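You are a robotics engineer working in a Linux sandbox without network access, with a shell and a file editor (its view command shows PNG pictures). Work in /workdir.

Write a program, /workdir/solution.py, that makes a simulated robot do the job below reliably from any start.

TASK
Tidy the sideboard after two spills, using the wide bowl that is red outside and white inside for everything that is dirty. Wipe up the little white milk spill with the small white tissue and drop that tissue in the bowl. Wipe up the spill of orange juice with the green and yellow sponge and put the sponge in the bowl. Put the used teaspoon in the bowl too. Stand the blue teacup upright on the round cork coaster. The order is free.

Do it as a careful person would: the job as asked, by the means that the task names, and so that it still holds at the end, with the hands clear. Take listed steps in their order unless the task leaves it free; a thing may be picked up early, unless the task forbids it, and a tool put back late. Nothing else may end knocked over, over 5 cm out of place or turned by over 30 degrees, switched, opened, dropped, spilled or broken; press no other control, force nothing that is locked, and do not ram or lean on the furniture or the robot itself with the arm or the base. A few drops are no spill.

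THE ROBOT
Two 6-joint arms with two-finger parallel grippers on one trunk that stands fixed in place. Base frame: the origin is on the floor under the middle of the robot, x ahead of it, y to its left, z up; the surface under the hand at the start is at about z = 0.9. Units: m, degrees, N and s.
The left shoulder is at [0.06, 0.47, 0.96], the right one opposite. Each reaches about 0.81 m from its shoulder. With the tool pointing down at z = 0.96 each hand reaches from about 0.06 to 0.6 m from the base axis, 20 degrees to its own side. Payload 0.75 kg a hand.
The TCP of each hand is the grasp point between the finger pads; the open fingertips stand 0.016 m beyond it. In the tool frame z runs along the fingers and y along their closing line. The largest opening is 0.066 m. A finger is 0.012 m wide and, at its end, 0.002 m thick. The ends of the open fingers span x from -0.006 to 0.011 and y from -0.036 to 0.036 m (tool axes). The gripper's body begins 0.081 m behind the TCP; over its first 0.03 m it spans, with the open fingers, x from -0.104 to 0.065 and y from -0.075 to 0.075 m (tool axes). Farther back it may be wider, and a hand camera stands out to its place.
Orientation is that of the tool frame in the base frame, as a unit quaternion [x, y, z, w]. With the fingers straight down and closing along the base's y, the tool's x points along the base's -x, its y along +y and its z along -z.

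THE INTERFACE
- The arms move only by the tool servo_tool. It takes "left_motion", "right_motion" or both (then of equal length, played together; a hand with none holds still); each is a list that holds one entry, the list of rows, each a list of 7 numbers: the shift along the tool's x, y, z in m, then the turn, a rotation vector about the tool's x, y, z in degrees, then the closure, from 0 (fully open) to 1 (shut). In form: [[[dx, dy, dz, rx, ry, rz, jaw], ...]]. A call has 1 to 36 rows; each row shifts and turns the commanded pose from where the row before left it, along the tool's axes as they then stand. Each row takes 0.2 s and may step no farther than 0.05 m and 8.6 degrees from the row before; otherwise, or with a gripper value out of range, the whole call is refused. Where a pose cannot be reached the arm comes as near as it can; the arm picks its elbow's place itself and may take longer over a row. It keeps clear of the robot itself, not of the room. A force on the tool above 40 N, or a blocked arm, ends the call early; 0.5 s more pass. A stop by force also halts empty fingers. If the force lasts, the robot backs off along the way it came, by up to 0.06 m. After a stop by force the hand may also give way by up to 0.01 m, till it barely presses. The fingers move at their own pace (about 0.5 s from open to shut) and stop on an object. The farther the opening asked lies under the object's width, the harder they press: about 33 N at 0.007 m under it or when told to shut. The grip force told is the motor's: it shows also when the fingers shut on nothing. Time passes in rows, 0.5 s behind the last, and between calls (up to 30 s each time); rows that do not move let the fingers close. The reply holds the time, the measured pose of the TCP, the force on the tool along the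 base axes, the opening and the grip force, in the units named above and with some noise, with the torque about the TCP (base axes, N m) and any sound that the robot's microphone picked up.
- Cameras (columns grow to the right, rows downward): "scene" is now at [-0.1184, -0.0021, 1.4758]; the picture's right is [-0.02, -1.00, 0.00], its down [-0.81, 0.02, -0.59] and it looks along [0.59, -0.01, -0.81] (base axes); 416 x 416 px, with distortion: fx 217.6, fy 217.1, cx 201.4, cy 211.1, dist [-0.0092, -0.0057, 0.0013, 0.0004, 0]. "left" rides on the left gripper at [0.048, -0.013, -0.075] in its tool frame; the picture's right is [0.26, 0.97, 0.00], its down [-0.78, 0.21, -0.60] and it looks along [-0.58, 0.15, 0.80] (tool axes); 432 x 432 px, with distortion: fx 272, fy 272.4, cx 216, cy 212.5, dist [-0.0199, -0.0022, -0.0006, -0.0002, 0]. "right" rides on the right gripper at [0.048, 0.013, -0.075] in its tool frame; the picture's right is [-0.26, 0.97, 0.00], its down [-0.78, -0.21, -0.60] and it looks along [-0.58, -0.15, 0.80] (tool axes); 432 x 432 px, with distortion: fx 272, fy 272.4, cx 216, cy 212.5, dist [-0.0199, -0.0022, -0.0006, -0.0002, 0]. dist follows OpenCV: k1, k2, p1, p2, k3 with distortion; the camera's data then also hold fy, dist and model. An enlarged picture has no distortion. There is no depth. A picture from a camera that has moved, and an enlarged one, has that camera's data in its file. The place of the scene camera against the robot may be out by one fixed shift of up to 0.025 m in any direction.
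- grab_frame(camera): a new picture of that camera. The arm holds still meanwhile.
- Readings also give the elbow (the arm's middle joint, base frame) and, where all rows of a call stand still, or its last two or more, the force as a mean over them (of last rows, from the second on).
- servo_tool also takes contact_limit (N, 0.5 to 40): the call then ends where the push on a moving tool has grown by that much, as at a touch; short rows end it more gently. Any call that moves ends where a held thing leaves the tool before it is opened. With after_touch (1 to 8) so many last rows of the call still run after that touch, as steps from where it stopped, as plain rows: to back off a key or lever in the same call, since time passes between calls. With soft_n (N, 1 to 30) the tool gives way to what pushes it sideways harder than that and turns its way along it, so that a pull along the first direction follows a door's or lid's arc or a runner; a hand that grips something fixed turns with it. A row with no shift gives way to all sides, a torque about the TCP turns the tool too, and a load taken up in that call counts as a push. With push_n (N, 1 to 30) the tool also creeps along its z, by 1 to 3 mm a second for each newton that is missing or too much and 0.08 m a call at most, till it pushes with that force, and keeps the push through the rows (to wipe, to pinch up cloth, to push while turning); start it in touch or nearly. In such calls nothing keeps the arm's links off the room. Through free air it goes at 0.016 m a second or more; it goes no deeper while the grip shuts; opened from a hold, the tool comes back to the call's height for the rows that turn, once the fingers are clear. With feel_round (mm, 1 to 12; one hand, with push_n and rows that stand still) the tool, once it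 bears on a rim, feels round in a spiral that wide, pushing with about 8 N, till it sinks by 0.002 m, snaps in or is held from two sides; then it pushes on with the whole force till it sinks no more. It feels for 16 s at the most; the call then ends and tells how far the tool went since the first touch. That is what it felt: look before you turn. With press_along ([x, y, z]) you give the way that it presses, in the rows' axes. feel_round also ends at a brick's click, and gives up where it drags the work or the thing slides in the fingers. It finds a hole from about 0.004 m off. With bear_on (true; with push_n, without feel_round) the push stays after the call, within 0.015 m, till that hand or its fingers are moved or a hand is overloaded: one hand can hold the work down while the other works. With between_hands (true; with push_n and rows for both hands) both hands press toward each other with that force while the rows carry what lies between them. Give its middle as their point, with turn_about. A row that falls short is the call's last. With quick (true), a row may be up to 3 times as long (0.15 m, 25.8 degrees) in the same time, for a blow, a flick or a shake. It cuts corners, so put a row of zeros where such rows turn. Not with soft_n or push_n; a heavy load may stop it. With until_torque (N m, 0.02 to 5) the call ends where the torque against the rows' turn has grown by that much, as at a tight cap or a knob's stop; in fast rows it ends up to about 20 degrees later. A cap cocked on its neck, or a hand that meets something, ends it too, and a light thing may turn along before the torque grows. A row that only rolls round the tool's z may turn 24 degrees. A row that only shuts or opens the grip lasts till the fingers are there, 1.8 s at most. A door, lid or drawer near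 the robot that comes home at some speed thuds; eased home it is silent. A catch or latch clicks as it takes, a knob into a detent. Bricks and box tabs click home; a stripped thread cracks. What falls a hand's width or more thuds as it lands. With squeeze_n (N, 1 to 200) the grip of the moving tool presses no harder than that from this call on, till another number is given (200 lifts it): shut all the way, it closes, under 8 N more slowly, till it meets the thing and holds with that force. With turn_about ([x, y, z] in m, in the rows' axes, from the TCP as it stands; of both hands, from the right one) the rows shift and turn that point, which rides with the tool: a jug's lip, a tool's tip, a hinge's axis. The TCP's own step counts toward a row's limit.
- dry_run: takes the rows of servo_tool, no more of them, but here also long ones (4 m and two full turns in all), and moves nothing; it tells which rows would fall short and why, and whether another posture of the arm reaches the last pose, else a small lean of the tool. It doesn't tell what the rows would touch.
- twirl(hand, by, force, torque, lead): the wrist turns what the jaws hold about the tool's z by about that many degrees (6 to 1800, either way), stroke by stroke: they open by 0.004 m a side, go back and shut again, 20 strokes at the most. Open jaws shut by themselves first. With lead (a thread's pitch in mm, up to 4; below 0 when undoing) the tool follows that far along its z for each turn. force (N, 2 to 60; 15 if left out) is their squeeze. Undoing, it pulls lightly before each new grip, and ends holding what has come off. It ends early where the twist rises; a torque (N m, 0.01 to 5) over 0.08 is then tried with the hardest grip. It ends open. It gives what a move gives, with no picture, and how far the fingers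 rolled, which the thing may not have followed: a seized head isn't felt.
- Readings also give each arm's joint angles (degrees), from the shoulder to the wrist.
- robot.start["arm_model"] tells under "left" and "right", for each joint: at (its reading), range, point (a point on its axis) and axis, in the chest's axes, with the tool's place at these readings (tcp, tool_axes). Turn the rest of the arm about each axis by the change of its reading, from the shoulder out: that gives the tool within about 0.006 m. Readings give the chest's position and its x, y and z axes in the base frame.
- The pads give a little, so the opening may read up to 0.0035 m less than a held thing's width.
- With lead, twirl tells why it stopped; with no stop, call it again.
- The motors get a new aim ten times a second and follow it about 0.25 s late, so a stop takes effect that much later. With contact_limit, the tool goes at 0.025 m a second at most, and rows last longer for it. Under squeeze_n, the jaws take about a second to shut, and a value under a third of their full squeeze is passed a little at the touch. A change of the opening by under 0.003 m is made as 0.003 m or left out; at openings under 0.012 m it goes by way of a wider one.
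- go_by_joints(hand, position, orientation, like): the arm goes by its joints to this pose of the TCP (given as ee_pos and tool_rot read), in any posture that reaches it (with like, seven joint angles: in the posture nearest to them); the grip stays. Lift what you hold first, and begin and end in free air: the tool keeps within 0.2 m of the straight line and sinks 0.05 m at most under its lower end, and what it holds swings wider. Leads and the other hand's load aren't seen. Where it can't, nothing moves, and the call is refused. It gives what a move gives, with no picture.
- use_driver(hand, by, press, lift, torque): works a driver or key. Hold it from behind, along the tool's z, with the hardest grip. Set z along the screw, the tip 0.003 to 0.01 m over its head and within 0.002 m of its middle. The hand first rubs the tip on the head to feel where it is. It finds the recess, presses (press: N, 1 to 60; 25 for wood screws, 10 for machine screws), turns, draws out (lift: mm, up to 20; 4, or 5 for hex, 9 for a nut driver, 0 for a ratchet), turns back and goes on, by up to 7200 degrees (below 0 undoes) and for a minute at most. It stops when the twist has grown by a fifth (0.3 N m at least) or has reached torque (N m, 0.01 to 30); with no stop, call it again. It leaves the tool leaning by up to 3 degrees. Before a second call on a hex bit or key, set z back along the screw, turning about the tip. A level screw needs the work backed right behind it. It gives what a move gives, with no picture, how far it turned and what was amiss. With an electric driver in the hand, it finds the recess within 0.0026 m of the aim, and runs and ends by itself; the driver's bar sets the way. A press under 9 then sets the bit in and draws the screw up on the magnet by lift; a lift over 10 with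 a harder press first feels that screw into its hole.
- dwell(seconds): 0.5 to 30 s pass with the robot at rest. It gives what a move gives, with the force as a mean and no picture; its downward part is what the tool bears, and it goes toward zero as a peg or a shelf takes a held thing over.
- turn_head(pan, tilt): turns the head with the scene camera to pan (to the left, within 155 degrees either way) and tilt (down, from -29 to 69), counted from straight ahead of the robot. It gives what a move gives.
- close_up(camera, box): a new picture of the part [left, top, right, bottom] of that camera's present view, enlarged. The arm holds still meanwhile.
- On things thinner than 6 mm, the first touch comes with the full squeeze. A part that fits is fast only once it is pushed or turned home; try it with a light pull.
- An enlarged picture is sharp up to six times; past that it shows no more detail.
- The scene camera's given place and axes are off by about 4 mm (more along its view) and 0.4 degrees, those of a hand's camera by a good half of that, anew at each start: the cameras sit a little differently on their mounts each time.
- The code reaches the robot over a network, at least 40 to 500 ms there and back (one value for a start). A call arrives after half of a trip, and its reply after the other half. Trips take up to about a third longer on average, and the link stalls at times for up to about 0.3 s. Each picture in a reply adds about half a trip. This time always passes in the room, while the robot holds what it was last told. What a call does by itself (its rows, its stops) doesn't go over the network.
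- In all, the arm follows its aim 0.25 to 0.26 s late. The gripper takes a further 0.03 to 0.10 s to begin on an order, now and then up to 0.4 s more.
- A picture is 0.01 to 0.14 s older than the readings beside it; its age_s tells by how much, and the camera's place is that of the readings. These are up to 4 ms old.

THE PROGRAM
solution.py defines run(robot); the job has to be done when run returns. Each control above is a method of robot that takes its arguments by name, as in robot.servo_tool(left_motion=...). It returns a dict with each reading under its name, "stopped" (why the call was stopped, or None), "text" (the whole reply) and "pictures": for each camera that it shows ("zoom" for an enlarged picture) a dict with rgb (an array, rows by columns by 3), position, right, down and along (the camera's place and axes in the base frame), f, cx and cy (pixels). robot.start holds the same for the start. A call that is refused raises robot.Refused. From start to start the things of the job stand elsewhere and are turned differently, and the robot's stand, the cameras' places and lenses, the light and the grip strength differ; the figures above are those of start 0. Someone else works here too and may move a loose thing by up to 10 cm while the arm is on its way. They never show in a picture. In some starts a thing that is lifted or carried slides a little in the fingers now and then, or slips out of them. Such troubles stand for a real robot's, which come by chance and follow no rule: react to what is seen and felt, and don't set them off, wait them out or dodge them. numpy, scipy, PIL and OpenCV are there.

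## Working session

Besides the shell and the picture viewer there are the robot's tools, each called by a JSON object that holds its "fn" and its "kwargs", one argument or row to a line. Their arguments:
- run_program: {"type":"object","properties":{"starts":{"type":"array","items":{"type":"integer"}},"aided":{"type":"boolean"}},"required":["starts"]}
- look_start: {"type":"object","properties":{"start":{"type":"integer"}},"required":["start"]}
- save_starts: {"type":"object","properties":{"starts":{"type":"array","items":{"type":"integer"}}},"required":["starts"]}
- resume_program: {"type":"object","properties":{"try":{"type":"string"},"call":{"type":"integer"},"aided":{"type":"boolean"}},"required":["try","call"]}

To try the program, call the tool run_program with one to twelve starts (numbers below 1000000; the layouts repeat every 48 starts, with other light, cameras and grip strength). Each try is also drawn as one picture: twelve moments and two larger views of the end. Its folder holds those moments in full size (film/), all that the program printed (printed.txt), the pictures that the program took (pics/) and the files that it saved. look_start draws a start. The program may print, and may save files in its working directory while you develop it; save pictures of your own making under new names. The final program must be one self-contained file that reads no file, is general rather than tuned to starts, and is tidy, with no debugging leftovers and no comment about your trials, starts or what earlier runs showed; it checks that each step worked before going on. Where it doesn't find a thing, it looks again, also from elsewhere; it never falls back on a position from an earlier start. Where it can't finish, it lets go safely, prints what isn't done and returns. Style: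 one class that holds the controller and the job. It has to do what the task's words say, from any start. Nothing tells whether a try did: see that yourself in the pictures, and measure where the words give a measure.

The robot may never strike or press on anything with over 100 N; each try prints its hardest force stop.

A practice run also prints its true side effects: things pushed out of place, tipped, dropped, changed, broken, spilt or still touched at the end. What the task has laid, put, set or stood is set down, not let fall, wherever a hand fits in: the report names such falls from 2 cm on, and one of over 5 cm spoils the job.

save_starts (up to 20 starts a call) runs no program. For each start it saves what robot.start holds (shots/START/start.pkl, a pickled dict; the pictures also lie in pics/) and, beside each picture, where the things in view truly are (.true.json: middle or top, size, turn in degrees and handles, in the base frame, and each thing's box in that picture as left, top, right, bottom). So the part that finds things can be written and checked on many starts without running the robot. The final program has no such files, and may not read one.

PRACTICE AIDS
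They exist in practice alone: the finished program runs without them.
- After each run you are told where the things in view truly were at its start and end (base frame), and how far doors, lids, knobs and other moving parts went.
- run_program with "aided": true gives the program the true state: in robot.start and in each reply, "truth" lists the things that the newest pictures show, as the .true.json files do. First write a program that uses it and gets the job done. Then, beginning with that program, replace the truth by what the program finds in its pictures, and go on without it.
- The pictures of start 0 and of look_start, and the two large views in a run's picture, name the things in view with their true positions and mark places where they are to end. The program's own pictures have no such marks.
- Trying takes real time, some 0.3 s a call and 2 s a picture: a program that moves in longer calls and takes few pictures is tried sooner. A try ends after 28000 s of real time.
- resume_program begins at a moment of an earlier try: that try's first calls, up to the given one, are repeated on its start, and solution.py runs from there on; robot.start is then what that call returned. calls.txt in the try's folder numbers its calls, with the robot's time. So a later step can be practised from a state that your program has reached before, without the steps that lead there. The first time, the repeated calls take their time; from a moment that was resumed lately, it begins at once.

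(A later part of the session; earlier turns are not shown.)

```bash
cd /workdir && wc -l src/*.py && cat build.sh && cat src/a_head.py src/b_arm.py
```

```text
   97 src/a_head.py
  312 src/b_arm.py
  254 src/c_vision.py
  151 src/d_things.py
  187 src/e_look.py
  486 src/f_job.py
 1487 total
#!/bin/sh
cd /workdir; cat src/a_head.py src/b_arm.py src/c_vision.py src/d_things.py src/e_look.py src/f_job.py > clean.py
if [ "$1" = final ]; then cp clean.py solution.py; else cat clean.py exp/dev.py $1 > solution.py; fi
python -m py_compile solution.py && (python -m pyflakes clean.py 2>/dev/null; wc -l clean.py)
"""Tidies the sideboard after two spills.

The head camera finds the things, the hand cameras calibrate each arm against them, and every
grasp, stroke and path is chosen by its reach and clearance in a model of the sideboard.

A pose is [x, y, z, heading, roll, lean] of the true TCP. With no roll or lean the fingers point
down and the hand camera looks along the heading. Roll tips the fingers to the left, lean forward.
"""
from contextlib import suppress
from copy import copy
from itertools import product
from types import SimpleNamespace

import cv2
import numpy as np
from scipy import ndimage
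from scipy.linalg import circulant
from scipy.optimize import least_squares
from scipy.spatial.transform import Rotation

TABLE = 0.9
TABLE_DEPTH = 0.45
UP = np.array([0.0, 0.0, 1.0])
NOWHERE = np.full(3, np.inf)
DEG = np.pi / 180
COMPASS = np.arange(0, 360, 10) * DEG

SHOULDER = {"left": np.array([0.06, 0.47, 0.96]), "right": np.array([0.06, -0.47, 0.96])}
UPPER_ARM, FOREARM, HAND, FINGERTIP, SPAN = 0.306, 0.3, 0.2, 0.016, 0.066
REST = {"left": np.array([0.17, 0.66, 1.16, 60 * DEG, 0, 0]),
        "right": np.array([0.17, -0.66, 1.16, -60 * DEG, 0, 0])}
DOWN = Rotation.from_quat([0, 1, 0, 0])
# Balls (x, y, z, radius) in the tool frame that cover one shut finger and the rest of the hand.
FINGER_BALLS = np.array([[0.002, 0.001, 0.009, 0.007], [0.002, 0.004, -0.004, 0.01],
                         [0, 0.008, -0.02, 0.013], [0, 0.013, -0.04, 0.017], [0, 0.017, -0.062, 0.02]])
HAND_BALLS = np.array([[0, -0.052, -0.103, 0.03], [0, 0.052, -0.103, 0.03], [0, 0, -0.11, 0.038],
                       [0.051, 0, -0.08, 0.03], [-0.078, 0, -0.107, 0.034],
                       [0, 0, -0.155, 0.045], [0, 0, -0.2, 0.045]])

# Level outlines that can be fitted: colour, height, half length, half width, corner radius.
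SHAPES = {"bowl": ("white", 0.985, 0.0942, 0.0942, 0.0942),
          "cup": ("pale", 0.962, 0.0432, 0.0432, 0.0432),
          "coaster": ("orange", 0.905, 0.05, 0.05, 0.05),
          "sponge": ("green", 0.93, 0.0487, 0.0337, 0.01)}
# The bowl's wall from foot to rim (out, up), and the radius and height of the other things.
BOWL_WALL = np.array([0.065, 0.077])
BULK = {"cup": (0.044, 0.065), "coaster": (0.05, 0.006), "sponge": (0.052, 0.032),
        "tissue": (0.05, 0.012), "spoon": (0.05, 0.012)}
# White things in the warm light of the room, with no colour cast.
WHITE = np.array([1.04, 1.01, 0.95])
JUG_RADIUS, JUG_REACH = 0.064, 0.115
# The spoon's handle from its end to its neck: the way from the spoon's middle, half the width, the height.
SPOON_HANDLE = np.array([[-0.066, 0.0045, 0.001], [-0.05, 0.0042, 0.001], [-0.02, 0.0037, 0.006], [0, 0.0029, 0.01],
                         [0.018, 0.0021, 0.013]])
# How far behind its middle the spoon is held, and how well a place matches one that is likely or sure.
SPOON_GRIP, SPOON_LIKELY, SPOON_SURE = 0.012, 0.25, 0.32
LEAD_LIMIT = np.repeat([0.035, 5 * DEG], 3)
# The wrist is never sent farther than this from the shoulder.
FULL_STRETCH = 0.593
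# Shut jaws hold something while they stay open by more than this; for a firm hold the sponge needs more.
HELD_OPENING, SPONGE_OPENING = 0.0005, 0.004
# A pose or a path that strains the arm or crowds a thing more than this is not used.
TOO_TIGHT = 60
# The strain that is accepted to spare the cup a stop on its way.
RELAY_PRICE = 22
# How large the errors may be: of the six joints, of a whole arm, and of one hand-camera view.
ARM_SPREAD = np.r_[np.array([0.7, 0.9, 1.1, 2.5, 2.5, 2.5, 0.3, 0.3, 0.3]) * DEG, 0.002, 0.002, 0.003]
VIEW_SPREAD = np.repeat([0.3 * DEG, 0.002], 3)
# How much larger or smaller than its shape a thing may look to a camera.
OUTLINE_SPREAD = 0.0008
# The top-down chart of the sideboard: its first cell, cell size and number of cells in x and y.
CHART_ORIGIN, CELL, CHART_SIZE = np.array([0.12, -0.9]), 0.0015, (520, 1300)


class SideboardJob:
    """The controller of both arms and the job that they do."""

    def __init__(self, robot):
        self.robot = robot
        self.state = dict(robot.start)
        self.errors = {"scene": np.zeros(6), "left": np.zeros(12), "right": np.zeros(12)}
        self.level = {side: 0.0 for side in SHOULDER}
        self.command = {side: self.reading(side) for side in SHOULDER}
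        self.lead = {side: np.zeros(6) for side in SHOULDER}
        self.jaw = {side: 1 - min(self.state[side + "_opening"] / SPAN, 1) for side in SHOULDER}
        self.load = {side: None for side in SHOULDER}
        self.front, self.back, self.tall, self.jugs = 0.2, 0.75, np.ones(CHART_SIZE), []
        self.whites, self.scene, self.wide = {}, None, None
        self.things, self.seen, self.spills, self.handles = {}, set(), {}, []
        self.sightings, self.marks, self.covers, self.relay_price = [], {}, {}, RELAY_PRICE
        self.handled, self.wiped, self.binned, self.troubles = set(), set(), set(), {}

    def call(self, control, **arguments):
        reply = getattr(self.robot, control)(**arguments)
        self.state.update(reply)
        return reply

    # ------------------------------------------------------------------ geometry of the arms

    @staticmethod
    def toward(heading):
        return np.stack([np.cos(heading), np.sin(heading), np.zeros_like(heading, float)], -1)

    @staticmethod
    def apart(first, second):
        """The distance of two places, seen from above."""
        return np.linalg.norm(np.subtract(first[:2], second[:2]))

    @staticmethod
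    def grid(*degrees):
        """All combinations of these angles in radians, one row for each kind of angle."""
        return np.array(list(product(*degrees))).T * DEG

    @staticmethod
    def wrap(angle):
        return (angle + np.pi) % (2 * np.pi) - np.pi

    @staticmethod
    def bearing(side, points):
        """The direction from the shoulder to each point."""
        offset = np.asarray(points)[..., :2] - SHOULDER[side][:2]
        return np.arctan2(offset[..., 1], offset[..., 0])

    @staticmethod
    def frame(poses):
        """The tool's rotation at each pose."""
        return Rotation.from_euler("ZXY", np.asarray(poses, float)[..., 3:] * [1, 1, -1]) * DOWN

    @staticmethod
    def pose_of(position, turn):
        return np.r_[position, (turn * DOWN.inv()).as_euler("ZXY") * [1, 1, -1]]

    @staticmethod
    def shifted(poses, offset):
        poses = np.array(poses, float)
        poses[..., :3] += offset
        return poses

    def placing(self, point, target, angles):
        """The poses with these angles that bring a point of the tool frame to the target."""
        angles = np.atleast_2d(angles)
        return np.c_[target - self.frame(np.c_[0 * angles, angles]).apply(point), angles]

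    def leaning_out(self, side, target, headings, tilts):
        """Heading, roll and lean for each heading and each tilt of the fingers away from the shoulder."""
        heading, tilt = np.array(list(product(headings, tilts))).T
        away = self.bearing(side, target) - heading
        return np.c_[heading, np.arctan(np.tan(tilt) * np.sin(away)), np.arcsin(np.sin(tilt) * np.cos(away))]

    @staticmethod
    def linkage(side, position, turn):
        """The elbow, the wrist and the six joint axes that bring the tool there."""
        fingers = turn.apply(UP)
        wrist = position - HAND * fingers
        span = wrist - SHOULDER[side]
        distance = np.linalg.norm(span, axis=-1, keepdims=True)
        hinge = np.cross(UP, span)
        hinge /= np.linalg.norm(hinge, axis=-1, keepdims=True)
        along = np.minimum((UPPER_ARM ** 2 - FOREARM ** 2 + distance ** 2) / (2 * distance), UPPER_ARM)
        rise = np.sqrt(UPPER_ARM ** 2 - along ** 2)
        elbow = SHOULDER[side] + (along * span + rise * np.cross(span, hinge)) / distance
        forearm = (wrist - elbow) / np.linalg.norm(wrist - elbow, axis=-1, keepdims=True)
        bend = np.cross(forearm, fingers)
        bend /= np.linalg.norm(bend, axis=-1, keepdims=True) + 1e-9
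        return elbow, wrist, (UP, hinge, hinge, forearm, bend, fingers)

    def error_basis(self, side, position, turn):
        """How the tool turns and shifts with an offset of each joint, and with a fixed error."""
        elbow, wrist, axes = self.linkage(side, position, turn)
        pivots = (SHOULDER[side], SHOULDER[side], elbow, wrist, wrist, wrist)
        return np.c_[np.array([np.r_[a, np.cross(a, position - p)] for a, p in zip(axes, pivots)]).T, np.eye(6)]

    def reading(self, side):
        return np.array(self.state[side + "_ee_pos"]), Rotation.from_quat(self.state[side + "_tool_rot"])

    def error(self, side, position, turn):
        """How the true tool is turned and shifted there, by the calibration and by the last touch of the top."""
        return self.error_basis(side, position, turn) @ self.errors[side] + np.r_[np.zeros(5), self.level[side]]

    def pose(self, side):
        """Where the tool truly is."""
        position, turn = self.reading(side)
        error = self.error(side, position, turn)
        return self.pose_of(position + error[3:], Rotation.from_rotvec(error[:3]) * turn)

    def balls(self, side, poses, opening, load=None):
        """Centres and radii of balls that cover the fingers, a load, the hand and the arm."""
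        poses = np.atleast_2d(poses)
        turn = self.frame(poses)
        finger = FINGER_BALLS + [0, opening / 2, 0, 0]
        tool = np.r_[finger, finger * [1, -1, 1, 1], load.balls if load else np.empty((0, 4)), HAND_BALLS]
        elbow, wrist, _ = self.linkage(side, poses[:, :3], turn)
        share = np.linspace(0.15, 1, 6)[:, None]
        centres = np.concatenate([poses[:, None, :3] + np.einsum("nij,kj->nki", turn.as_matrix(), tool[:, :3]),
                                  wrist[:, None] + share * (elbow - wrist)[:, None],
                                  elbow[:, None] + share * (SHOULDER[side] - elbow)[:, None]], 1)
        return centres, np.r_[tool[:, 3], np.full(12, 0.04)]

    # ------------------------------------------------------------------ reach and clearance

    def gaps(self, centres, radii, ignore):
        """For each obstacle, how far each ball is from it."""
        flat, z = centres[..., :2], centres[..., 2]

        def column(place, radius, top):
            out, over = np.linalg.norm(flat - place, axis=-1) - radius, z - top
            return np.hypot(np.maximum(out, 0), np.maximum(over, 0)) + np.minimum(np.maximum(out, over), 0) - radii

        yield self.sample(self.tall, flat) - radii
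        for jug in self.jugs:
            yield column(jug, np.where(z > TABLE + 0.07, JUG_REACH, JUG_RADIUS), TABLE + 0.34)
        for name, spot in self.things.items():
            if name in ignore:
                continue
            if name == "bowl":
                wall = np.stack([np.linalg.norm(flat - spot[:2], axis=-1) - 0.03, z - TABLE - 0.008], -1)
                share = np.clip(wall @ BOWL_WALL / (BOWL_WALL @ BOWL_WALL), 0, 1)
                yield np.linalg.norm(wall - share[..., None] * BOWL_WALL, axis=-1) - radii
            else:
                yield column(spot[:2], BULK[name][0], TABLE + BULK[name][1])
        if "cup" in self.things and "handle" not in ignore:
            for handle in self.handles:
                yield column(self.things["cup"][:2] + 0.057 * self.toward(handle)[:2], 0.012, TABLE + 0.058)

    def strain(self, side, poses, opening, load=None, ignore=(), margin=0.02):
        """How awkward each pose is: near the arm's limits, or near something."""
        poses = np.atleast_2d(poses)
        turn = self.frame(poses)
        read = Rotation.from_rotvec(-self.error(side, *self.reading(side))[:3]) * turn
        elbow, wrist, (_, hinge, _, forearm, bend, fingers) = self.linkage(side, poses[:, :3], read)

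        def angle(a, b):
            return np.arccos(np.clip((a * b).sum(-1), -1, 1)) / DEG

        distance, pitch = np.linalg.norm(wrist - SHOULDER[side], axis=1), angle(forearm, fingers)
        excess = [(distance - 0.545) / 0.008, (distance - 0.578) / 0.0015, (0.2 - distance) / 0.01,
                  (pitch - 114) / 1.2, (28 - pitch) / 2.2,
                  (angle(hinge, bend) - 90) / 6, (angle(bend, read.apply([0, 1, 0])) - 150) / 2.5,
                  (angle(UP, (elbow - SHOULDER[side]) / UPPER_ARM) - 73) / 0.8]
        centres, radii = self.balls(side, poses, opening, load)
        body = -12 - len(HAND_BALLS)
        for gap in self.gaps(centres, radii, ignore):
            excess += [(margin - gap.min(1)) / margin * 5, (0.008 - gap[:, body:].min(1)) / 0.0015]
        excess.append((0.015 - (centres[:, body:, 2] - radii[body:] - TABLE).min(1)) / 0.003)
        return (np.maximum(excess, 0) ** 2).sum(0)

    def path(self, side, stops, count):
        """Poses along the stops, swinging round the shoulder, with that many to each leg."""
        polar = np.array(stops, float)
        bearings = self.bearing(side, polar)
        polar[:, 0] = np.linalg.norm(polar[:, :2] - SHOULDER[side][:2], axis=1)
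        polar[:, 1], polar[:, 3] = bearings, self.wrap(polar[:, 3] - bearings)
        steps = np.linspace(0, len(polar) - 1, count * (len(polar) - 1) + 1)
        radius, bearing, z, yaw, roll, lean = (np.interp(steps, np.arange(len(polar)), c) for c in polar.T)
        return np.c_[SHOULDER[side][0] + radius * np.cos(bearing), SHOULDER[side][1] + radius * np.sin(bearing),
                     z, bearing + yaw, roll, lean]

    def route(self, side, goal, opening, ignore):
        """The stops of a short, low and clear way to the goal."""
        ends = np.array([self.pose(side), goal])
        bearings = self.bearing(side, ends)
        radii = np.linalg.norm(ends[:, :2] - SHOULDER[side][:2], axis=1)
        load, ways = self.load[side], []
        turns = [(0, 1), (0, 0), (1, 1)]
        for radius, rise, turn in product((None, 0.22, 0.3, 0.38, 0.46, 0.54), (0, 0.04, 0.08, 0.13, 0.2), turns):
            vias = ends[list(turn)]
            vias[:, 3] += bearings - bearings[list(turn)]
            reach = radii if radius is None else np.full(2, radius)
            vias[:, :2] = SHOULDER[side][:2] + reach[:, None] * np.c_[np.cos(bearings), np.sin(bearings)]
            vias[:, 2] = np.maximum(ends[:, 2].min() + rise, ends[:, 2] if not load else 0)
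            ways.append(np.array([ends[0], *vias, ends[1]]))
            if not (load and load.name == "cup"):
                ways.append(ways[-1] * [[1] * 6, [1] * 4 + [0] * 2, [1] * 4 + [0] * 2, [1] * 6])
        paths = np.array([self.path(side, way, 14) for way in ways])
        strain = self.strain(side, paths.reshape(-1, 6), opening, load, ignore, 0.035).reshape(len(ways), -1)
        steps = np.linalg.norm(np.diff(paths[..., :3], axis=1), axis=2) + 0.002
        aloft = (paths[:, 1:, 2] - TABLE) * 40 + np.maximum(self.front + 0.07 - paths[:, 1:, 0], 0) * 600
        cost = (steps * (8 + 4 * strain[:, 1:] + (aloft if load else 0))).sum(1) + strain.max(1)
        best = cost.argmin()
        if strain[best].max() > TOO_TIGHT + strain[best, [0, -1]].max():
            raise RuntimeError("there is no clear way for the %s arm" % side)
        return ways[best]

    # ------------------------------------------------------------------ motion

    def follow(self, side, poses):
        """Sends the tool through the poses, led by what makes up for the joints' lag.

        Tells whether it went all the way; raises where the load is lost or the arm meets something.
        """
        position, turn = self.command[side]
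        rows, reached = [], []
        for pose in poses:
            error = self.error(side, pose[:3], self.frame(pose))
            aim = Rotation.from_rotvec(self.lead[side][3:] - error[:3]) * self.frame(pose)
            span = pose[:3] - error[3:] + self.lead[side][:3] - aim.apply(HAND * UP) - SHOULDER[side]
            span *= min(FULL_STRETCH / np.linalg.norm(span), 1)
            shift, twist = SHOULDER[side] + span + aim.apply(HAND * UP) - position, (turn.inv() * aim).as_rotvec()
            parts = int(max(np.linalg.norm(shift) / 0.045, np.linalg.norm(twist) / (8 * DEG))) + 1
            for _ in range(parts):
                rows.append(np.r_[turn.inv().apply(shift / parts), twist / parts / DEG, self.jaw[side]].tolist())
                position, turn = position + shift / parts, turn * Rotation.from_rotvec(twist / parts)
                reached.append((position, turn))
        for first in range(0, len(rows), 36):
            reply = self.call("servo_tool", **{side + "_motion": [rows[first:first + 36]]})
            self.command[side] = reached[:first + 36][-1]
            cut_short = reply["stopped"] or "out of reach" in reply["text"]
            if cut_short:
                self.command[side], self.lead[side] = self.reading(side), np.zeros(6)
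                break
        load = self.load[side]
        if load and not self.holds(side):
            self.unload(side)
            raise RuntimeError("the %s slipped out of the hand" % load.name)
        if reply["stopped"] and "held thing" not in reply["stopped"]:
            raise RuntimeError("the %s arm met something" % side)
        return not cut_short

    def sweep(self, side, poses, pace):
        """Follows a line of poses at that many metres a row, and takes it up again after a false alarm."""
        poses = np.array(poses, float)
        poses[:, 3] = np.unwrap(poses[:, 3])
        steps = np.diff(poses, axis=0)
        rows = np.maximum(np.linalg.norm(steps[:, :3], axis=1) / pace, np.linalg.norm(steps[:, 3:], axis=1) / (6 * DEG))
        rows = np.r_[0, np.cumsum(rows + 1e-6)]
        marks = np.linspace(0, rows[-1], int(rows[-1]) + 2)[1:]
        poses = np.array([np.interp(marks, rows, column) for column in poses.T]).T
        for _ in range(6):
            if self.follow(side, poses):
                return
            poses = poses[np.linalg.norm(self.miss(side, poses) * [1, 1, 1, 0.1, 0.1, 0.1], axis=1).argmin():]
        raise RuntimeError("the %s arm keeps stopping" % side)

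    def miss(self, side, poses):
        """The shift and the turn from the tool to these poses."""
        now = self.pose(side)
        return np.concatenate([poses[..., :3] - now[:3], (self.frame(poses) * self.frame(now).inv()).as_rotvec()], -1)

    def settle(self, side, pose, axes=(1, 1, 1), tries=2):
        """Leads the command on until the tool is at the pose, along the given axes."""
        for _ in range(tries):
            miss = self.miss(side, pose) * [*axes, 1, 1, 1]
            if np.linalg.norm(miss[:3]) < 0.002:
                break
            self.lead[side] = np.clip(self.lead[side] + miss, -LEAD_LIMIT, LEAD_LIMIT)
            self.follow(side, [pose])

    def line(self, side, goal, pace=0.015):
        self.sweep(side, [self.pose(side), goal], pace)

    def travel(self, side, goal, ignore=()):
        opening = max(self.state[side + "_opening"], SPAN * (1 - self.jaw[side]))
        stops = self.route(side, goal, opening, ignore)
        self.lead[side] = np.zeros(6)
        self.sweep(side, self.path(side, stops, 12), 0.025 if self.load[side] else 0.04)

    def descend(self, side, goal, feel=0.0):
        """Comes straight down to the goal, or up to feel further, and rests lightly on what it meets.

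        The joints' friction makes the tool trail its command and shows as a force; a touch adds to both.
        """
        self.settle(side, self.shifted(goal, (self.pose(side)[2] - goal[2]) * UP), (1, 1, 0), 1)
        aim = self.shifted(goal, min(0.012 + feel / 2, self.pose(side)[2] - goal[2]) * UP)
        self.line(side, aim, 0.01)
        lag = max(self.pose(side)[2] - aim[2] - self.lead[side][2], 0.004)
        friction = np.clip(self.state[side + "_wrist_force"][2], 7, 12)
        for _ in range(15):
            if self.pose(side)[2] < goal[2] - feel + 0.001:
                self.lead[side][2] += aim[2] - self.pose(side)[2]
                return
            aim[2] -= min(0.005, self.pose(side)[2] - goal[2] + feel + 0.001)
            lead = self.lead[side] + self.miss(side, aim) * [0.5, 0.5, 0, 0.5, 0.5, 0.5]
            self.lead[side] = np.clip(lead, -LEAD_LIMIT, LEAD_LIMIT)
            self.follow(side, [aim])
            if (self.pose(side)[2] - aim[2] - self.lead[side][2] > lag + 0.007
                    or self.state[side + "_wrist_force"][2] > friction + 9):
                break
        self.lead[side][2] = 0.0
        self.follow(side, [self.shifted(aim, (self.pose(side)[2] - aim[2]) * UP)])

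    def touch(self, side, pose):
        """Sets the fingertips on the top, which they should meet at this pose, and learns their height from it."""
        self.descend(side, pose, feel=0.014)
        error = pose[2] + 0.001 - self.pose(side)[2]
        if error + self.level[side] < -0.016:
            raise RuntimeError("the %s hand came down on something" % side)
        self.level[side] = np.clip(self.level[side] + error, -0.012, 0.012)

    def grip(self, side, jaw, **options):
        self.jaw[side] = jaw
        self.call("servo_tool", **{side + "_motion": [[[0, 0, 0, 0, 0, 0, jaw]] * 4]}, **options)

    def holds(self, side):
        return self.state[side + "_opening"] > HELD_OPENING

    def lift(self, side, height):
        """Raises the tool, and draws it back where the arm is at full stretch."""
        now = self.pose(side)
        back = -self.toward(self.bearing(side, now))
        ways = np.array([self.shifted(now, height * UP + k * back) for k in (0, 0.02, 0.04, 0.07)])
        load = self.load[side]
        strain = self.strain(side, ways, self.state[side + "_opening"], load, ("cup", "handle", "coaster"))
        self.lead[side] = np.r_[self.lead[side][:2], 0.005, self.lead[side][3:]]
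        self.sweep(side, [now, self.shifted(now, 0.4 * height * UP), ways[(strain + np.arange(4)).argmin()]], 0.012)

    def rest(self, side):
        if np.linalg.norm(self.miss(side, REST[side])[:3]) > 0.04:
            self.travel(side, REST[side])
```

```bash
cd /workdir && cat src/c_vision.py src/d_things.py
```

```text
    # ------------------------------------------------------------------ pictures

    def view_of(self, picture, camera):
        """A picture without distortion and colour cast, with its camera and what the arms hide."""
        lens = np.array([[picture["f"], 0, picture["cx"]],
                         [0, picture.get("fy", picture["f"]), picture["cy"]], [0, 0, 1]])
        rgb = picture["rgb"]
        if "dist" in picture:
            rgb = cv2.undistort(rgb, lens, np.array(picture["dist"], float))
        rgb = rgb.astype(np.float32)
        smooth = cv2.GaussianBlur(rgb, (0, 0), 1.5)
        high, low = smooth.max(2), smooth.min(2)
        whites = smooth[(high > 150) & (high < 250) & (low > 0.62 * high)]
        if len(whites) > self.whites.get(camera, (2000,))[0]:
            self.whites[camera] = len(whites), np.median(whites / whites.mean(1, keepdims=True), 0)
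        view = SimpleNamespace(
            camera=camera, lens=lens, rgb=rgb * np.float32(WHITE / self.whites.get(camera, (0, WHITE))[1]),
            place=np.array(picture["position"], float),
            axes=np.array([picture["right"], picture["down"], picture["along"]], float).T)
        view.pivot, view.basis = view.place, np.eye(6)
        if camera != "scene":
            view.pivot, turn = self.reading(camera)
            view.basis = self.error_basis(camera, view.pivot, turn)
        view.hidden = self.hidden_by_arms(view)
        view.masks = self.colour_masks(view)
        return view

    def hidden_by_arms(self, view):
        hidden = np.zeros(view.rgb.shape[:2], np.uint8)
        place, axes = self.camera_pose(view)
        for side in SHOULDER:
            centres, radii = self.balls(side, self.pose(side), self.state[side + "_opening"])
            margin = 0.003 if side == view.camera else 0.015
            for centre, radius in zip(centres[0], radii + margin):
                if (centre - place) @ axes[:, 2] > 1.2 * radius:
                    sight = (centre - place) / np.linalg.norm(centre - place)
                    across = np.cross(sight, axes[:, 1])
                    across /= np.linalg.norm(across)
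                    ring = self.circle([0, 0], 1.1 * radius, 0)[:, :2] @ [across, np.cross(sight, across)]
                    ring = centre + ring
                    if ((ring - place) @ axes[:, 2]).min() > 0.003:
                        cv2.fillConvexPoly(hidden, self.project(view, ring).astype(np.int32), 1)
        return hidden > 0

    @staticmethod
    def colour_masks(view):
        smooth = cv2.GaussianBlur(view.rgb, (0, 0), 0.8)
        red, green, blue = cv2.split(smooth)
        high, low = smooth.max(2), smooth.min(2)
        return {"white": (low > 0.65 * high) & (high > 125),
                "pale": (low > 0.65 * high) & (high > 90),
                "grey": (low > 0.65 * high) & (high > 50),
                "green": (green > 1.25 * red + 3) & (green > 1.15 * blue),
                "yellow": (red > 80) & (green > 0.8 * red) & (green < 1.1 * red) & (blue < 0.6 * green),
                "orange": (red > 105) & (red > 1.15 * green) & (blue < 0.75 * red) & (blue > 0.25 * red),
                "blue": (blue > 1.5 * red + 12) & (green > 1.3 * red) & (blue > 1.25 * green),
                "near blue": cv2.dilate(np.uint8((blue > 1.12 * red + 4) & (blue > 45)), np.ones((9, 9))) > 0,
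                "purple": (blue > 1.6 * green + 4) & (red > 0.95 * green),
                "brown": red > 1.35 * blue + 2,
                "board": red > 3 * blue}

    def camera_pose(self, view, error=None):
        """Where the camera truly was: its given pose, turned about the pivot and shifted."""
        if error is None:
            error = view.basis @ self.errors[view.camera]
        turn = Rotation.from_rotvec(error[:3]).as_matrix()
        return view.pivot + turn @ (view.place - view.pivot) + error[3:], turn @ view.axes

    def project(self, view, points):
        place, axes = self.camera_pose(view)
        pixels = (np.atleast_2d(points) - place) @ axes @ view.lens.T
        return pixels[:, :2] / np.maximum(pixels[:, 2:], 1e-3)

    def ground(self, view, pixels, height, error=None):
        """Where the rays through these pixels meet the level at that height."""
        place, axes = self.camera_pose(view, error)
        rays = np.c_[pixels, np.ones(len(pixels))] @ np.linalg.inv(view.lens).T @ axes.T
        return place[:2] + rays[:, :2] * (height - place[2]) / np.minimum(rays[:, 2:], -1e-3)

    def chart(self, view, image, height):
        """The image as seen from straight above, rows along x and columns along y."""
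        place, axes = self.camera_pose(view)
        cells = np.array([[0, CELL, CHART_ORIGIN[0] - place[0]],
                          [CELL, 0, CHART_ORIGIN[1] - place[1]], [0, 0, height - place[2]]])
        warp = view.lens @ axes.T @ cells
        chart = cv2.warpPerspective(image.astype(np.float32), warp, CHART_SIZE[::-1],
                                    flags=cv2.INTER_LINEAR | cv2.WARP_INVERSE_MAP)
        rows, columns = np.ogrid[:CHART_SIZE[0], :CHART_SIZE[1]]
        chart[warp[2, 0] * columns + warp[2, 1] * rows + warp[2, 2] < 0.02] = 0
        return chart

    @staticmethod
    def sample(chart, points):
        cells = (np.asarray(points)[..., :2] - CHART_ORIGIN) / CELL
        return ndimage.map_coordinates(chart, np.moveaxis(cells, -1, 0), order=1, mode="nearest")

    @staticmethod
    def places(mask):
        return CHART_ORIGIN + CELL * np.argwhere(mask)

    @staticmethod
    def circle(centre, radius, height):
        angles = np.linspace(0, 2 * np.pi, 24, endpoint=False)
        return np.c_[centre[0] + radius * np.cos(angles), centre[1] + radius * np.sin(angles),
                     np.full(24, height)]

    def outline(self, name, grow):
        """Points round the top of a known thing, grown by that much."""
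        _, top, length, width, corner = SHAPES[name]
        x, y, yaw = self.things[name]
        ring = self.circle([0, 0], corner + grow, 0)[:, :2]
        ring += np.sign(ring) * [length - corner, width - corner]
        return ring @ [self.toward(yaw), self.toward(yaw + np.pi / 2)] + [x, y, top]

    def silhouette(self, view, name, grow):
        """The pixels that a known thing, grown by that much, covers."""
        covered = np.zeros(view.rgb.shape[:2], np.uint8)
        if name in self.things:
            ring, foot = self.outline(name, grow), {"bowl": 0.45, "cup": 0.75}.get(name, 1)
            points = np.r_[ring, (ring - ring.mean(0)) * foot + [*self.things[name][:2], TABLE]]
            place, axes = self.camera_pose(view)
            points = points[(points - place) @ axes[:, 2] > 0.02]
            if len(points):
                cv2.fillConvexPoly(covered, cv2.convexHull(self.project(view, points).astype(np.int32)), 1)
        return covered > 0

    # ------------------------------------------------------------------ things with a known outline

    @staticmethod
    def outlines(view, mask):
        """For each blob: its edge to a fraction of a pixel, points just inside, and its contour."""
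        mask = cv2.morphologyEx(mask.astype(np.uint8), cv2.MORPH_OPEN, np.ones((3, 3), np.uint8))
        for contour in cv2.findContours(mask, cv2.RETR_EXTERNAL, cv2.CHAIN_APPROX_NONE)[0]:
            if cv2.contourArea(contour) < 150:
                continue
            edge = ndimage.gaussian_filter1d(contour[:, 0].astype(float), 2.5, axis=0, mode="wrap")
            along = np.roll(edge, -1, 0) - np.roll(edge, 1, 0)
            out = np.c_[-along[:, 1], along[:, 0]] / (np.linalg.norm(along, axis=1)[:, None] + 1e-9)
            across = edge[:, None] + out[:, None] * np.arange(-4, 4.1, 0.5)[:, None]
            colours = cv2.remap(view.rgb, across.astype(np.float32), None, cv2.INTER_LINEAR,
                                borderMode=cv2.BORDER_REPLICATE)
            outer = colours[:, -2:].mean(1)
            contrast = colours[:, :2].mean(1) - outer
            inside = np.einsum("nkc,nc->nk", colours - outer[:, None], contrast)
            inside = np.clip(inside / ((contrast ** 2).sum(1)[:, None] + 1e-6), 0, 1)
            edge = edge + out * (0.5 * inside.sum(1) - 4.25)[:, None]
            columns, rows = contour[:, 0].T
            seen = ((np.minimum(rows, columns) > 4) & (rows < mask.shape[0] - 5)
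                    & (columns < mask.shape[1] - 5) & (np.linalg.norm(contrast, axis=1) > 15))
            seen &= ~(view.hidden[rows, columns] & (np.ptp(outer, axis=1) < 0.25 * outer.max(1)))
            chosen = np.flatnonzero(seen)[::1 + seen.sum() // 120]
            if len(chosen) > 15:
                yield edge[chosen], (edge - 2 * out)[chosen], contour

    @staticmethod
    def beyond(name, spots, points):
        """How far each point lies outside the thing's outline, for each spot (x, y, yaw) of it."""
        _, _, length, width, corner = SHAPES[name]
        spots = np.asarray(spots)[..., None, :]
        dx, dy = points[:, 0] - spots[..., 0], points[:, 1] - spots[..., 1]
        cos, sin = np.cos(spots[..., 2]), np.sin(spots[..., 2])
        u = np.abs(dx * cos + dy * sin) - (length - corner)
        v = np.abs(dy * cos - dx * sin) - (width - corner)
        return np.hypot(np.maximum(u, 0), np.maximum(v, 0)) + np.minimum(np.maximum(u, v), 0) - corner

    def fit_outline(self, name, edge, inner):
        """The spot where the outline fits most edge points, and which points those are."""
        _, _, length, width, _ = SHAPES[name]
        low, high = edge.min(0) - width / 2, edge.max(0) + width / 2
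        yaws = np.arange(0, np.pi, 10 * DEG) if length > width else [0.0]
        spots = np.stack(np.meshgrid(np.arange(low[0], high[0], 0.006), np.arange(low[1], high[1], 0.006),
                                     yaws), -1).reshape(-1, 3)
        gaps = self.beyond(name, spots, edge)
        facing = self.beyond(name, spots, inner) < gaps
        best = (np.maximum(1 - (gaps / 0.009) ** 2, 0) * facing).sum(1).argmax()
        fits = facing[best] & (np.abs(gaps[best]) < 0.012)

        def misfit(guess):
            return np.r_[self.beyond(name, guess[:3], edge[fits]) - guess[3], guess[3] * 0.5]

        guess = least_squares(misfit, np.r_[spots[best], 0], loss="cauchy", f_scale=0.002, max_nfev=20,
                              bounds=([-9, -9, -9, -0.005], [9, 9, 9, 0.005])).x
        return guess[:3], fits & (np.abs(self.beyond(name, guess[:3], edge) - guess[3]) < 0.004)

    def sight(self, view, name, colour=None):
        """The best match of the bowl, cup, coaster or sponge in a view, or None."""
        usual, height, length, _, _ = SHAPES[name]
        mask, best = view.masks[colour or usual], None
        if name == "coaster":
            mask = mask & ~self.silhouette(view, "bowl", -0.002)
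        for pixels, inner, contour in self.outlines(view, mask):
            edge = self.ground(view, pixels, height)
            near = (edge[:, 0] > self.front - 0.08) & (edge[:, 0] < self.back + 0.04) & (np.abs(edge[:, 1]) < 0.9)
            if near.sum() < 15 or not length < np.ptp(edge[near], axis=0).max() < 0.5:
                continue
            pixels, edge = pixels[near], edge[near]
            spot, fits = self.fit_outline(name, edge, self.ground(view, inner[near], height))
            around = np.arctan2(*(edge[fits] - spot[:2]).T) % (2 * np.pi)
            cover = len(set((around / (15 * DEG)).astype(int))) / 24
            if (best is None or cover > best.cover) and self.looks_like(view, name, spot, cover, contour, pixels[fits]):
                best = SimpleNamespace(name=name, view=view, spot=spot, pixels=pixels[fits], cover=cover)
        return best

    def looks_like(self, view, name, spot, cover, contour, pixels):
        if name == "coaster":
            blob = cv2.drawContours(np.zeros(view.hidden.shape, np.uint8), [contour], 0, 1, -1)
            core = cv2.erode(blob, np.ones((7, 7), np.uint8)) > 0
            grey = view.rgb[..., 1]
            speckle = np.abs(cv2.GaussianBlur(grey, (0, 0), 0.7) - cv2.medianBlur(grey, 5))[core]
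            return cover > 0.25 and core.sum() > 30 and (cover > 0.8 or speckle.mean() > 0.012 * grey[core].mean())
        if name == "cup":
            blue = self.places(self.chart(view, view.masks["blue"], SHAPES[name][1]) > 0.5)
            edged = ndimage.map_coordinates(view.masks["near blue"], pixels.T[::-1], order=0)
            return cover > 0.55 and edged.mean() > 0.35 and (np.linalg.norm(blue - spot[:2], axis=1) < 0.08).sum() > 8
        return cover > (0.3 if name == "bowl" else 0.55)

    # ------------------------------------------------------------------ calibration

    def calibrate(self):
        """Fits the errors of the head camera and the arms so that all these outlines agree.

        Each sighting has a mark: those with the same mark show the same thing at the same spot.
        """
        sightings = self.sightings
        views = list({id(s.view): s.view for s in sightings}.values())
        marks = {s.mark: s.spot for s in sightings[::-1]}
        spread = {"scene": np.repeat([0.5 * DEG, 0.012], 3), "left": ARM_SPREAD, "right": ARM_SPREAD}
        start = dict(self.errors, **{str(id(v)): np.zeros(6) for v in views if v.camera != "scene"}, **marks)
        spread.update({key: VIEW_SPREAD for key in start if key.isdigit()})
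        for key in product(self.errors, SHAPES):
            start[key], spread[key] = np.zeros(1), np.full(1, OUTLINE_SPREAD)
        ends = np.cumsum([len(v) for v in start.values()])
        slot = {key: np.arange(end - len(start[key]), end) for key, end in zip(start, ends)}
        values = np.concatenate(list(start.values()))
        prior = np.concatenate([spread.get(key, np.full(3, np.inf)) for key in start]) ** -2.0
        for scale in (0.01, 0.005, 0.002, 0.001, 0.001, 0.001):
            matrix, gradient = np.diag(prior + 1.0), prior * values
            for s in sightings:
                chain = np.zeros((10, len(values)))
                chain[:6, slot[s.view.camera]] = s.view.basis
                if s.view.camera != "scene":
                    chain[:6, slot[str(id(s.view))]] = np.eye(6)
                chain[6:, np.r_[slot[s.mark], slot[s.view.camera, s.name]]] = np.eye(4)
                height = SHAPES[s.name][1]
                gaps = np.array([self.beyond(s.name, v[6:9], self.ground(s.view, s.pixels, height, v[:6])) - v[9]
                                 for v in chain @ values + np.r_[np.zeros((1, 10)), 1e-5 * np.eye(10)]])
                slopes = ((gaps[1:] - gaps[0]) / 1e-5).T @ chain
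                weights = 10 * s.cover / len(s.pixels) / (scale ** 2 + gaps[0] ** 2)
                matrix += slopes.T @ (weights[:, None] * slopes)
                gradient += slopes.T @ (weights * gaps[0])
            values = values - np.linalg.solve(matrix, gradient)
        self.errors = {camera: values[slot[camera]] for camera in self.errors}
        for s in sightings:
            s.spot = values[slot[s.mark]]

    # ------------------------------------------------------------------ the sideboard and the other things

    def map_room(self, view):
        """Finds the sideboard's edges and charts the distance to all that stands tall on it."""
        xs, ys = (CHART_ORIGIN[k] + CELL * np.arange(CHART_SIZE[k]) for k in (0, 1))
        middle = np.abs(ys) < 0.35
        seen = self.chart(view, ~view.hidden, TABLE)[:, middle].sum(1)
        brown = self.chart(view, view.masks["brown"] & ~view.hidden, TABLE)[:, middle].sum(1)
        self.front = xs[np.argmin(np.cumsum(brown - 0.5 * seen))]
        self.back = self.front + TABLE_DEPTH
        cloth = ndimage.binary_opening(self.chart(view, view.masks["purple"], TABLE + 0.03) > 0.5, iterations=4)
        tall = cloth & (xs > self.front + 0.1)[:, None] | (xs > self.back)[:, None]
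        self.tall = CELL * (ndimage.distance_transform_edt(~tall) - ndimage.distance_transform_edt(tall))
        self.jugs = self.find_jugs(view)

    def find_jugs(self, view):
        """Steel jugs show as grey bands before the brown backboard, and end where they stand."""
        eye = self.camera_pose(view)[0][:2]
        angles = np.arange(-60, 60, 0.25) * DEG
        rays = np.c_[np.cos(angles), np.sin(angles)]
        board = eye + ((self.back - eye[0]) / rays[:, 0] * np.linspace(1.04, 1.2, 9)[:, None])[..., None] * rays
        steel = ~(view.masks["board"] | view.masks["purple"] | view.hidden) & (view.rgb.max(2) > 8)
        columns, rows = self.project(view, np.c_[board.reshape(-1, 2), np.full(board.size // 2, TABLE)]).T
        band = ndimage.map_coordinates(steel, [rows, columns], order=0).reshape(9, -1).mean(0) > 0.5
        shine = self.chart(view, view.rgb[..., 2], TABLE)
        jugs = []
        for (run,) in ndimage.find_objects(ndimage.label(ndimage.binary_closing(band, iterations=4))[0]):
            bearing = angles[run].mean()
            if np.ptp(angles[run]) > 3.5 * DEG:
                ranges = np.arange(self.front + 0.1 - eye[0], self.back - eye[0], 0.003) / np.cos(bearing)
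                fan = rays[np.abs(angles - bearing) < 2 * DEG]
                profile = np.log(self.sample(shine, eye + ranges[:, None, None] * fan).mean(1) + 8)
                foot = ranges[ndimage.gaussian_filter1d(profile, 3, order=1).argmax()]
                jugs.append(eye + (foot + JUG_RADIUS) * self.toward(bearing)[:2])
        return jugs

    def open_table(self, view):
        """The chart of where the view shows the sideboard's top, or something flat on it."""
        covered = view.hidden | view.masks["blue"] | view.masks["purple"]
        for name in SHAPES:
            covered = covered | self.silhouette(view, name, 0.008 if name in ("bowl", "cup") else 0.005)
        inside = ndimage.binary_erosion(ndimage.binary_fill_holes(view.rgb.max(2) > 0), iterations=3)
        shown = self.chart(view, ~covered & inside, TABLE) > 0.99
        shown[:int((self.front + 0.03 - CHART_ORIGIN[0]) / CELL)] = False
        shown &= (self.tall > 0.01) & (np.abs(CHART_ORIGIN[1] + CELL * np.arange(CHART_SIZE[1])) < 0.7)
        eye = self.camera_pose(view)[0][:2]
        for jug in self.jugs:
            ends = (np.array([jug, jug + 2 * (jug - eye)]) - CHART_ORIGIN)[:, ::-1] / CELL
            shown &= cv2.line(np.ones(CHART_SIZE, np.uint8), *ends.astype(int), 0, int(0.19 / CELL)) > 0
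        return shown

    def patches(self, view, colour, shown):
        """Flat patches of a colour, the largest first, with how crisp their edges are."""
        mask = ndimage.binary_opening((self.chart(view, view.masks[colour], TABLE) > 0.5) & shown, iterations=2)
        rgb = self.chart(view, view.rgb, TABLE)
        light = rgb.mean(2)
        labels = ndimage.label(mask)[0]
        found = []
        for label in np.flatnonzero(np.bincount(labels.ravel()) * CELL ** 2 > 2e-4)[1:]:
            blob = np.uint8(labels == label)
            depth = cv2.distanceTransform(blob, cv2.DIST_L2, 5) * CELL
            around = cv2.distanceTransform(1 - blob, cv2.DIST_L2, 5) * CELL
            rim = (around > 0.002) & (around < 0.006)
            if (rim & shown).any():
                found.append(SimpleNamespace(
                    points=self.places(blob), distance=around, area=blob.sum() * CELL ** 2, radius=depth.max(),
                    middle=self.places(depth > 0.7 * depth.max()).mean(0), whole=shown[rim].mean(),
                    colour=np.median(rgb[blob > 0], 0),
                    glare=ndimage.binary_dilation(mask & (around > 0.01), iterations=4),
                    crisp=1 - np.median(light[rim & shown]) / np.median(light[blob > 0]),
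                    mottle=light[depth > 0.45 * depth.max()].std() / light[blob > 0].mean()))
        return sorted(found, key=lambda patch: -patch.area)

    def find_spoon(self, view, shown, match):
        """The spoon is a glinting oval with a thin, long handle that slopes down from its neck."""
        rgb = cv2.GaussianBlur(self.chart(view, view.rgb, TABLE + 0.008), (0, 0), 0.7)
        shown = ndimage.binary_erosion(shown, iterations=2)
        rgb = rgb[tuple(ndimage.distance_transform_edt(~shown, return_distances=False, return_indices=True))]
        ground, beside = (np.float32(cv2.medianBlur(np.uint8(np.clip(rgb, 0, 255)), size)) for size in (31, 15))
        glint = np.maximum(rgb - ground, 0)[..., 2] + 0.7 * np.maximum(ground - rgb, 0)[..., 0]
        glint = np.minimum(glint / (0.35 * ground.mean(2) + 12), 1) * shown
        ovals = cv2.GaussianBlur(glint, (0, 0), 6) - 1.3 * cv2.GaussianBlur(glint, (0, 0), 20)
        streaks = np.minimum(2 * np.abs(np.log((rgb + 10) / (beside + 10))).max(2), 1) * shown
        streaks = cv2.GaussianBlur(streaks, (0, 0), 1)
        peaks = (ovals == cv2.dilate(ovals, np.ones((15, 15)))) & (ovals > 0.05)
        heads = self.places(peaks)[np.argsort(-ovals[peaks])][:12]
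        heads = (heads[:, None] + np.array(list(product(np.arange(-3, 4) * 0.003, repeat=2)))).reshape(-1, 2)
        angles = np.arange(0, 2 * np.pi, 2 * DEG)
        along = self.toward(angles)[:, :2]
        eye = self.camera_pose(view)[0]
        slant = ((heads - eye[:2]) / (eye[2] - TABLE))[:, None, None] * np.linspace(0.004, -0.006, 20)[:, None]
        line = heads[:, None, None] + along[:, None] * np.linspace(0.03, 0.11, 20)[:, None] + slant
        aside = (along[:, ::-1] * [-0.012, 0.012])[:, None]
        flanks = np.maximum(self.sample(streaks, line + aside), self.sample(streaks, line - aside))
        ridge = np.minimum(self.sample(streaks, line) - flanks, 0.5).mean(2)
        scores = np.sqrt(np.maximum(ridge, 0) * np.maximum(self.sample(ovals, heads), 0)[:, None])
        if scores.max(initial=0) < match:
            return None
        head, angle = np.unravel_index(scores.argmax(), scores.shape)
        return SimpleNamespace(middle=heads[head] + 0.048 * along[angle], yaw=angles[angle] - np.pi)

    @staticmethod
    def slopes(view, blur):
        """The slopes of the brightness as complex numbers, and where nothing of the robot is in the way."""
        light = cv2.GaussianBlur(np.log(view.rgb + 15), (0, 0), blur)
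        clear = ndimage.binary_erosion(view.rgb.max(2) > 0, iterations=3) & ~view.hidden
        return cv2.Sobel(light, -1, 1, 0) + 1j * cv2.Sobel(light, -1, 0, 1), clear

    def clinging(self, first, second):
        """How many pixels of edge near the fingertips keep their place in two views of a moving hand."""
        (before, clear), (after, _) = self.slopes(first, 1.5), self.slopes(second, 1.5)
        pose = self.pose(second.camera)
        tips = self.project(second, pose[:3] + self.frame(pose).apply([[0, y, FINGERTIP] for y in (-0.03, 0.03)]))
        near = np.zeros(clear.shape, np.uint8)
        cv2.line(near, *tips.astype(int), 1, 170)
        near = (near > 0) & ndimage.binary_erosion(clear & first.masks["grey"] & second.masks["grey"], iterations=4)
        before, after = before.mean(2)[near], after.mean(2)[near]
        agreement = np.cos(np.angle(before / (after + 1e-9)))[np.minimum(abs(before), abs(after)) > 0.08]
        return (agreement > 0.9).sum() - (agreement < -0.9).sum()

    def spoon_edges(self, view, spots):
        """For each spot of the spoon, how well edges in a close view follow its outline, and how much of it shows."""
        ways, angles = np.linspace(*SPOON_HANDLE[[0, -1], 0], 15), np.linspace(-150, 150, 20) * DEG
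        widths, heights = (np.interp(ways, SPOON_HANDLE[:, 0], SPOON_HANDLE[:, k]) for k in (1, 2))
        cos, sin = np.cos(angles), np.sin(angles)
        outline = np.r_[ways + 1j * widths, ways - 1j * widths, 0.0475 + 0.0225 * cos + 0.0143j * sin]
        outward = np.r_[np.repeat([1j, -1j], 15), np.exp(1j * np.arctan2(0.0225 * sin, 0.0143 * cos))]
        heights = np.tile(TABLE + np.r_[heights, heights, np.full(20, 0.01)], len(spots))
        slopes, clear = self.slopes(view, 0.8)
        grain = clear * (slopes ** 2).sum(2) / ((np.abs(slopes) ** 2).sum(2) + 0.06)

        def pixels(offset):
            points = (spots[:, :1] + 1j * spots[:, 1:2] + np.exp(1j * spots[:, 2:]) * (outline + offset)).ravel()
            return self.project(view, np.c_[points.real, points.imag, heights]).T[::-1].reshape(2, len(spots), -1)

        on, beside, ahead = pixels(0), pixels(0.007 * outward), pixels(0.001j * outward)
        across = -np.exp(-2j * np.arctan2(*(ahead - on)))
        edge, clutter = ((ndimage.map_coordinates(grain, at, order=1) * across).real for at in (on, beside))
        shown = ndimage.map_coordinates(clear, on, order=0)
        edge = (edge - np.maximum(clutter, 0)) * shown
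        handle, head = (edge[:, part].sum(1) / (shown[:, part].sum(1) + 1) for part in (np.s_[:30], np.s_[30:]))
        return np.minimum(handle, head), np.minimum(shown[:, :30].mean(1), shown[:, 30:].mean(1))

    def find_handle(self, view):
        """The direction of the cup's handle, if blue shows beside its body; else None."""
        centre = self.things["cup"][:2]
        blue = view.masks["blue"] & ~self.silhouette(view, "cup", 0.008)
        offsets = self.places(self.chart(view, blue, TABLE + 0.047) > 0.5) - centre
        offsets = offsets[np.linalg.norm(offsets, axis=1) < 0.085]
        return np.arctan2(*offsets.mean(0)[::-1]) if len(offsets) > 8 else None
```

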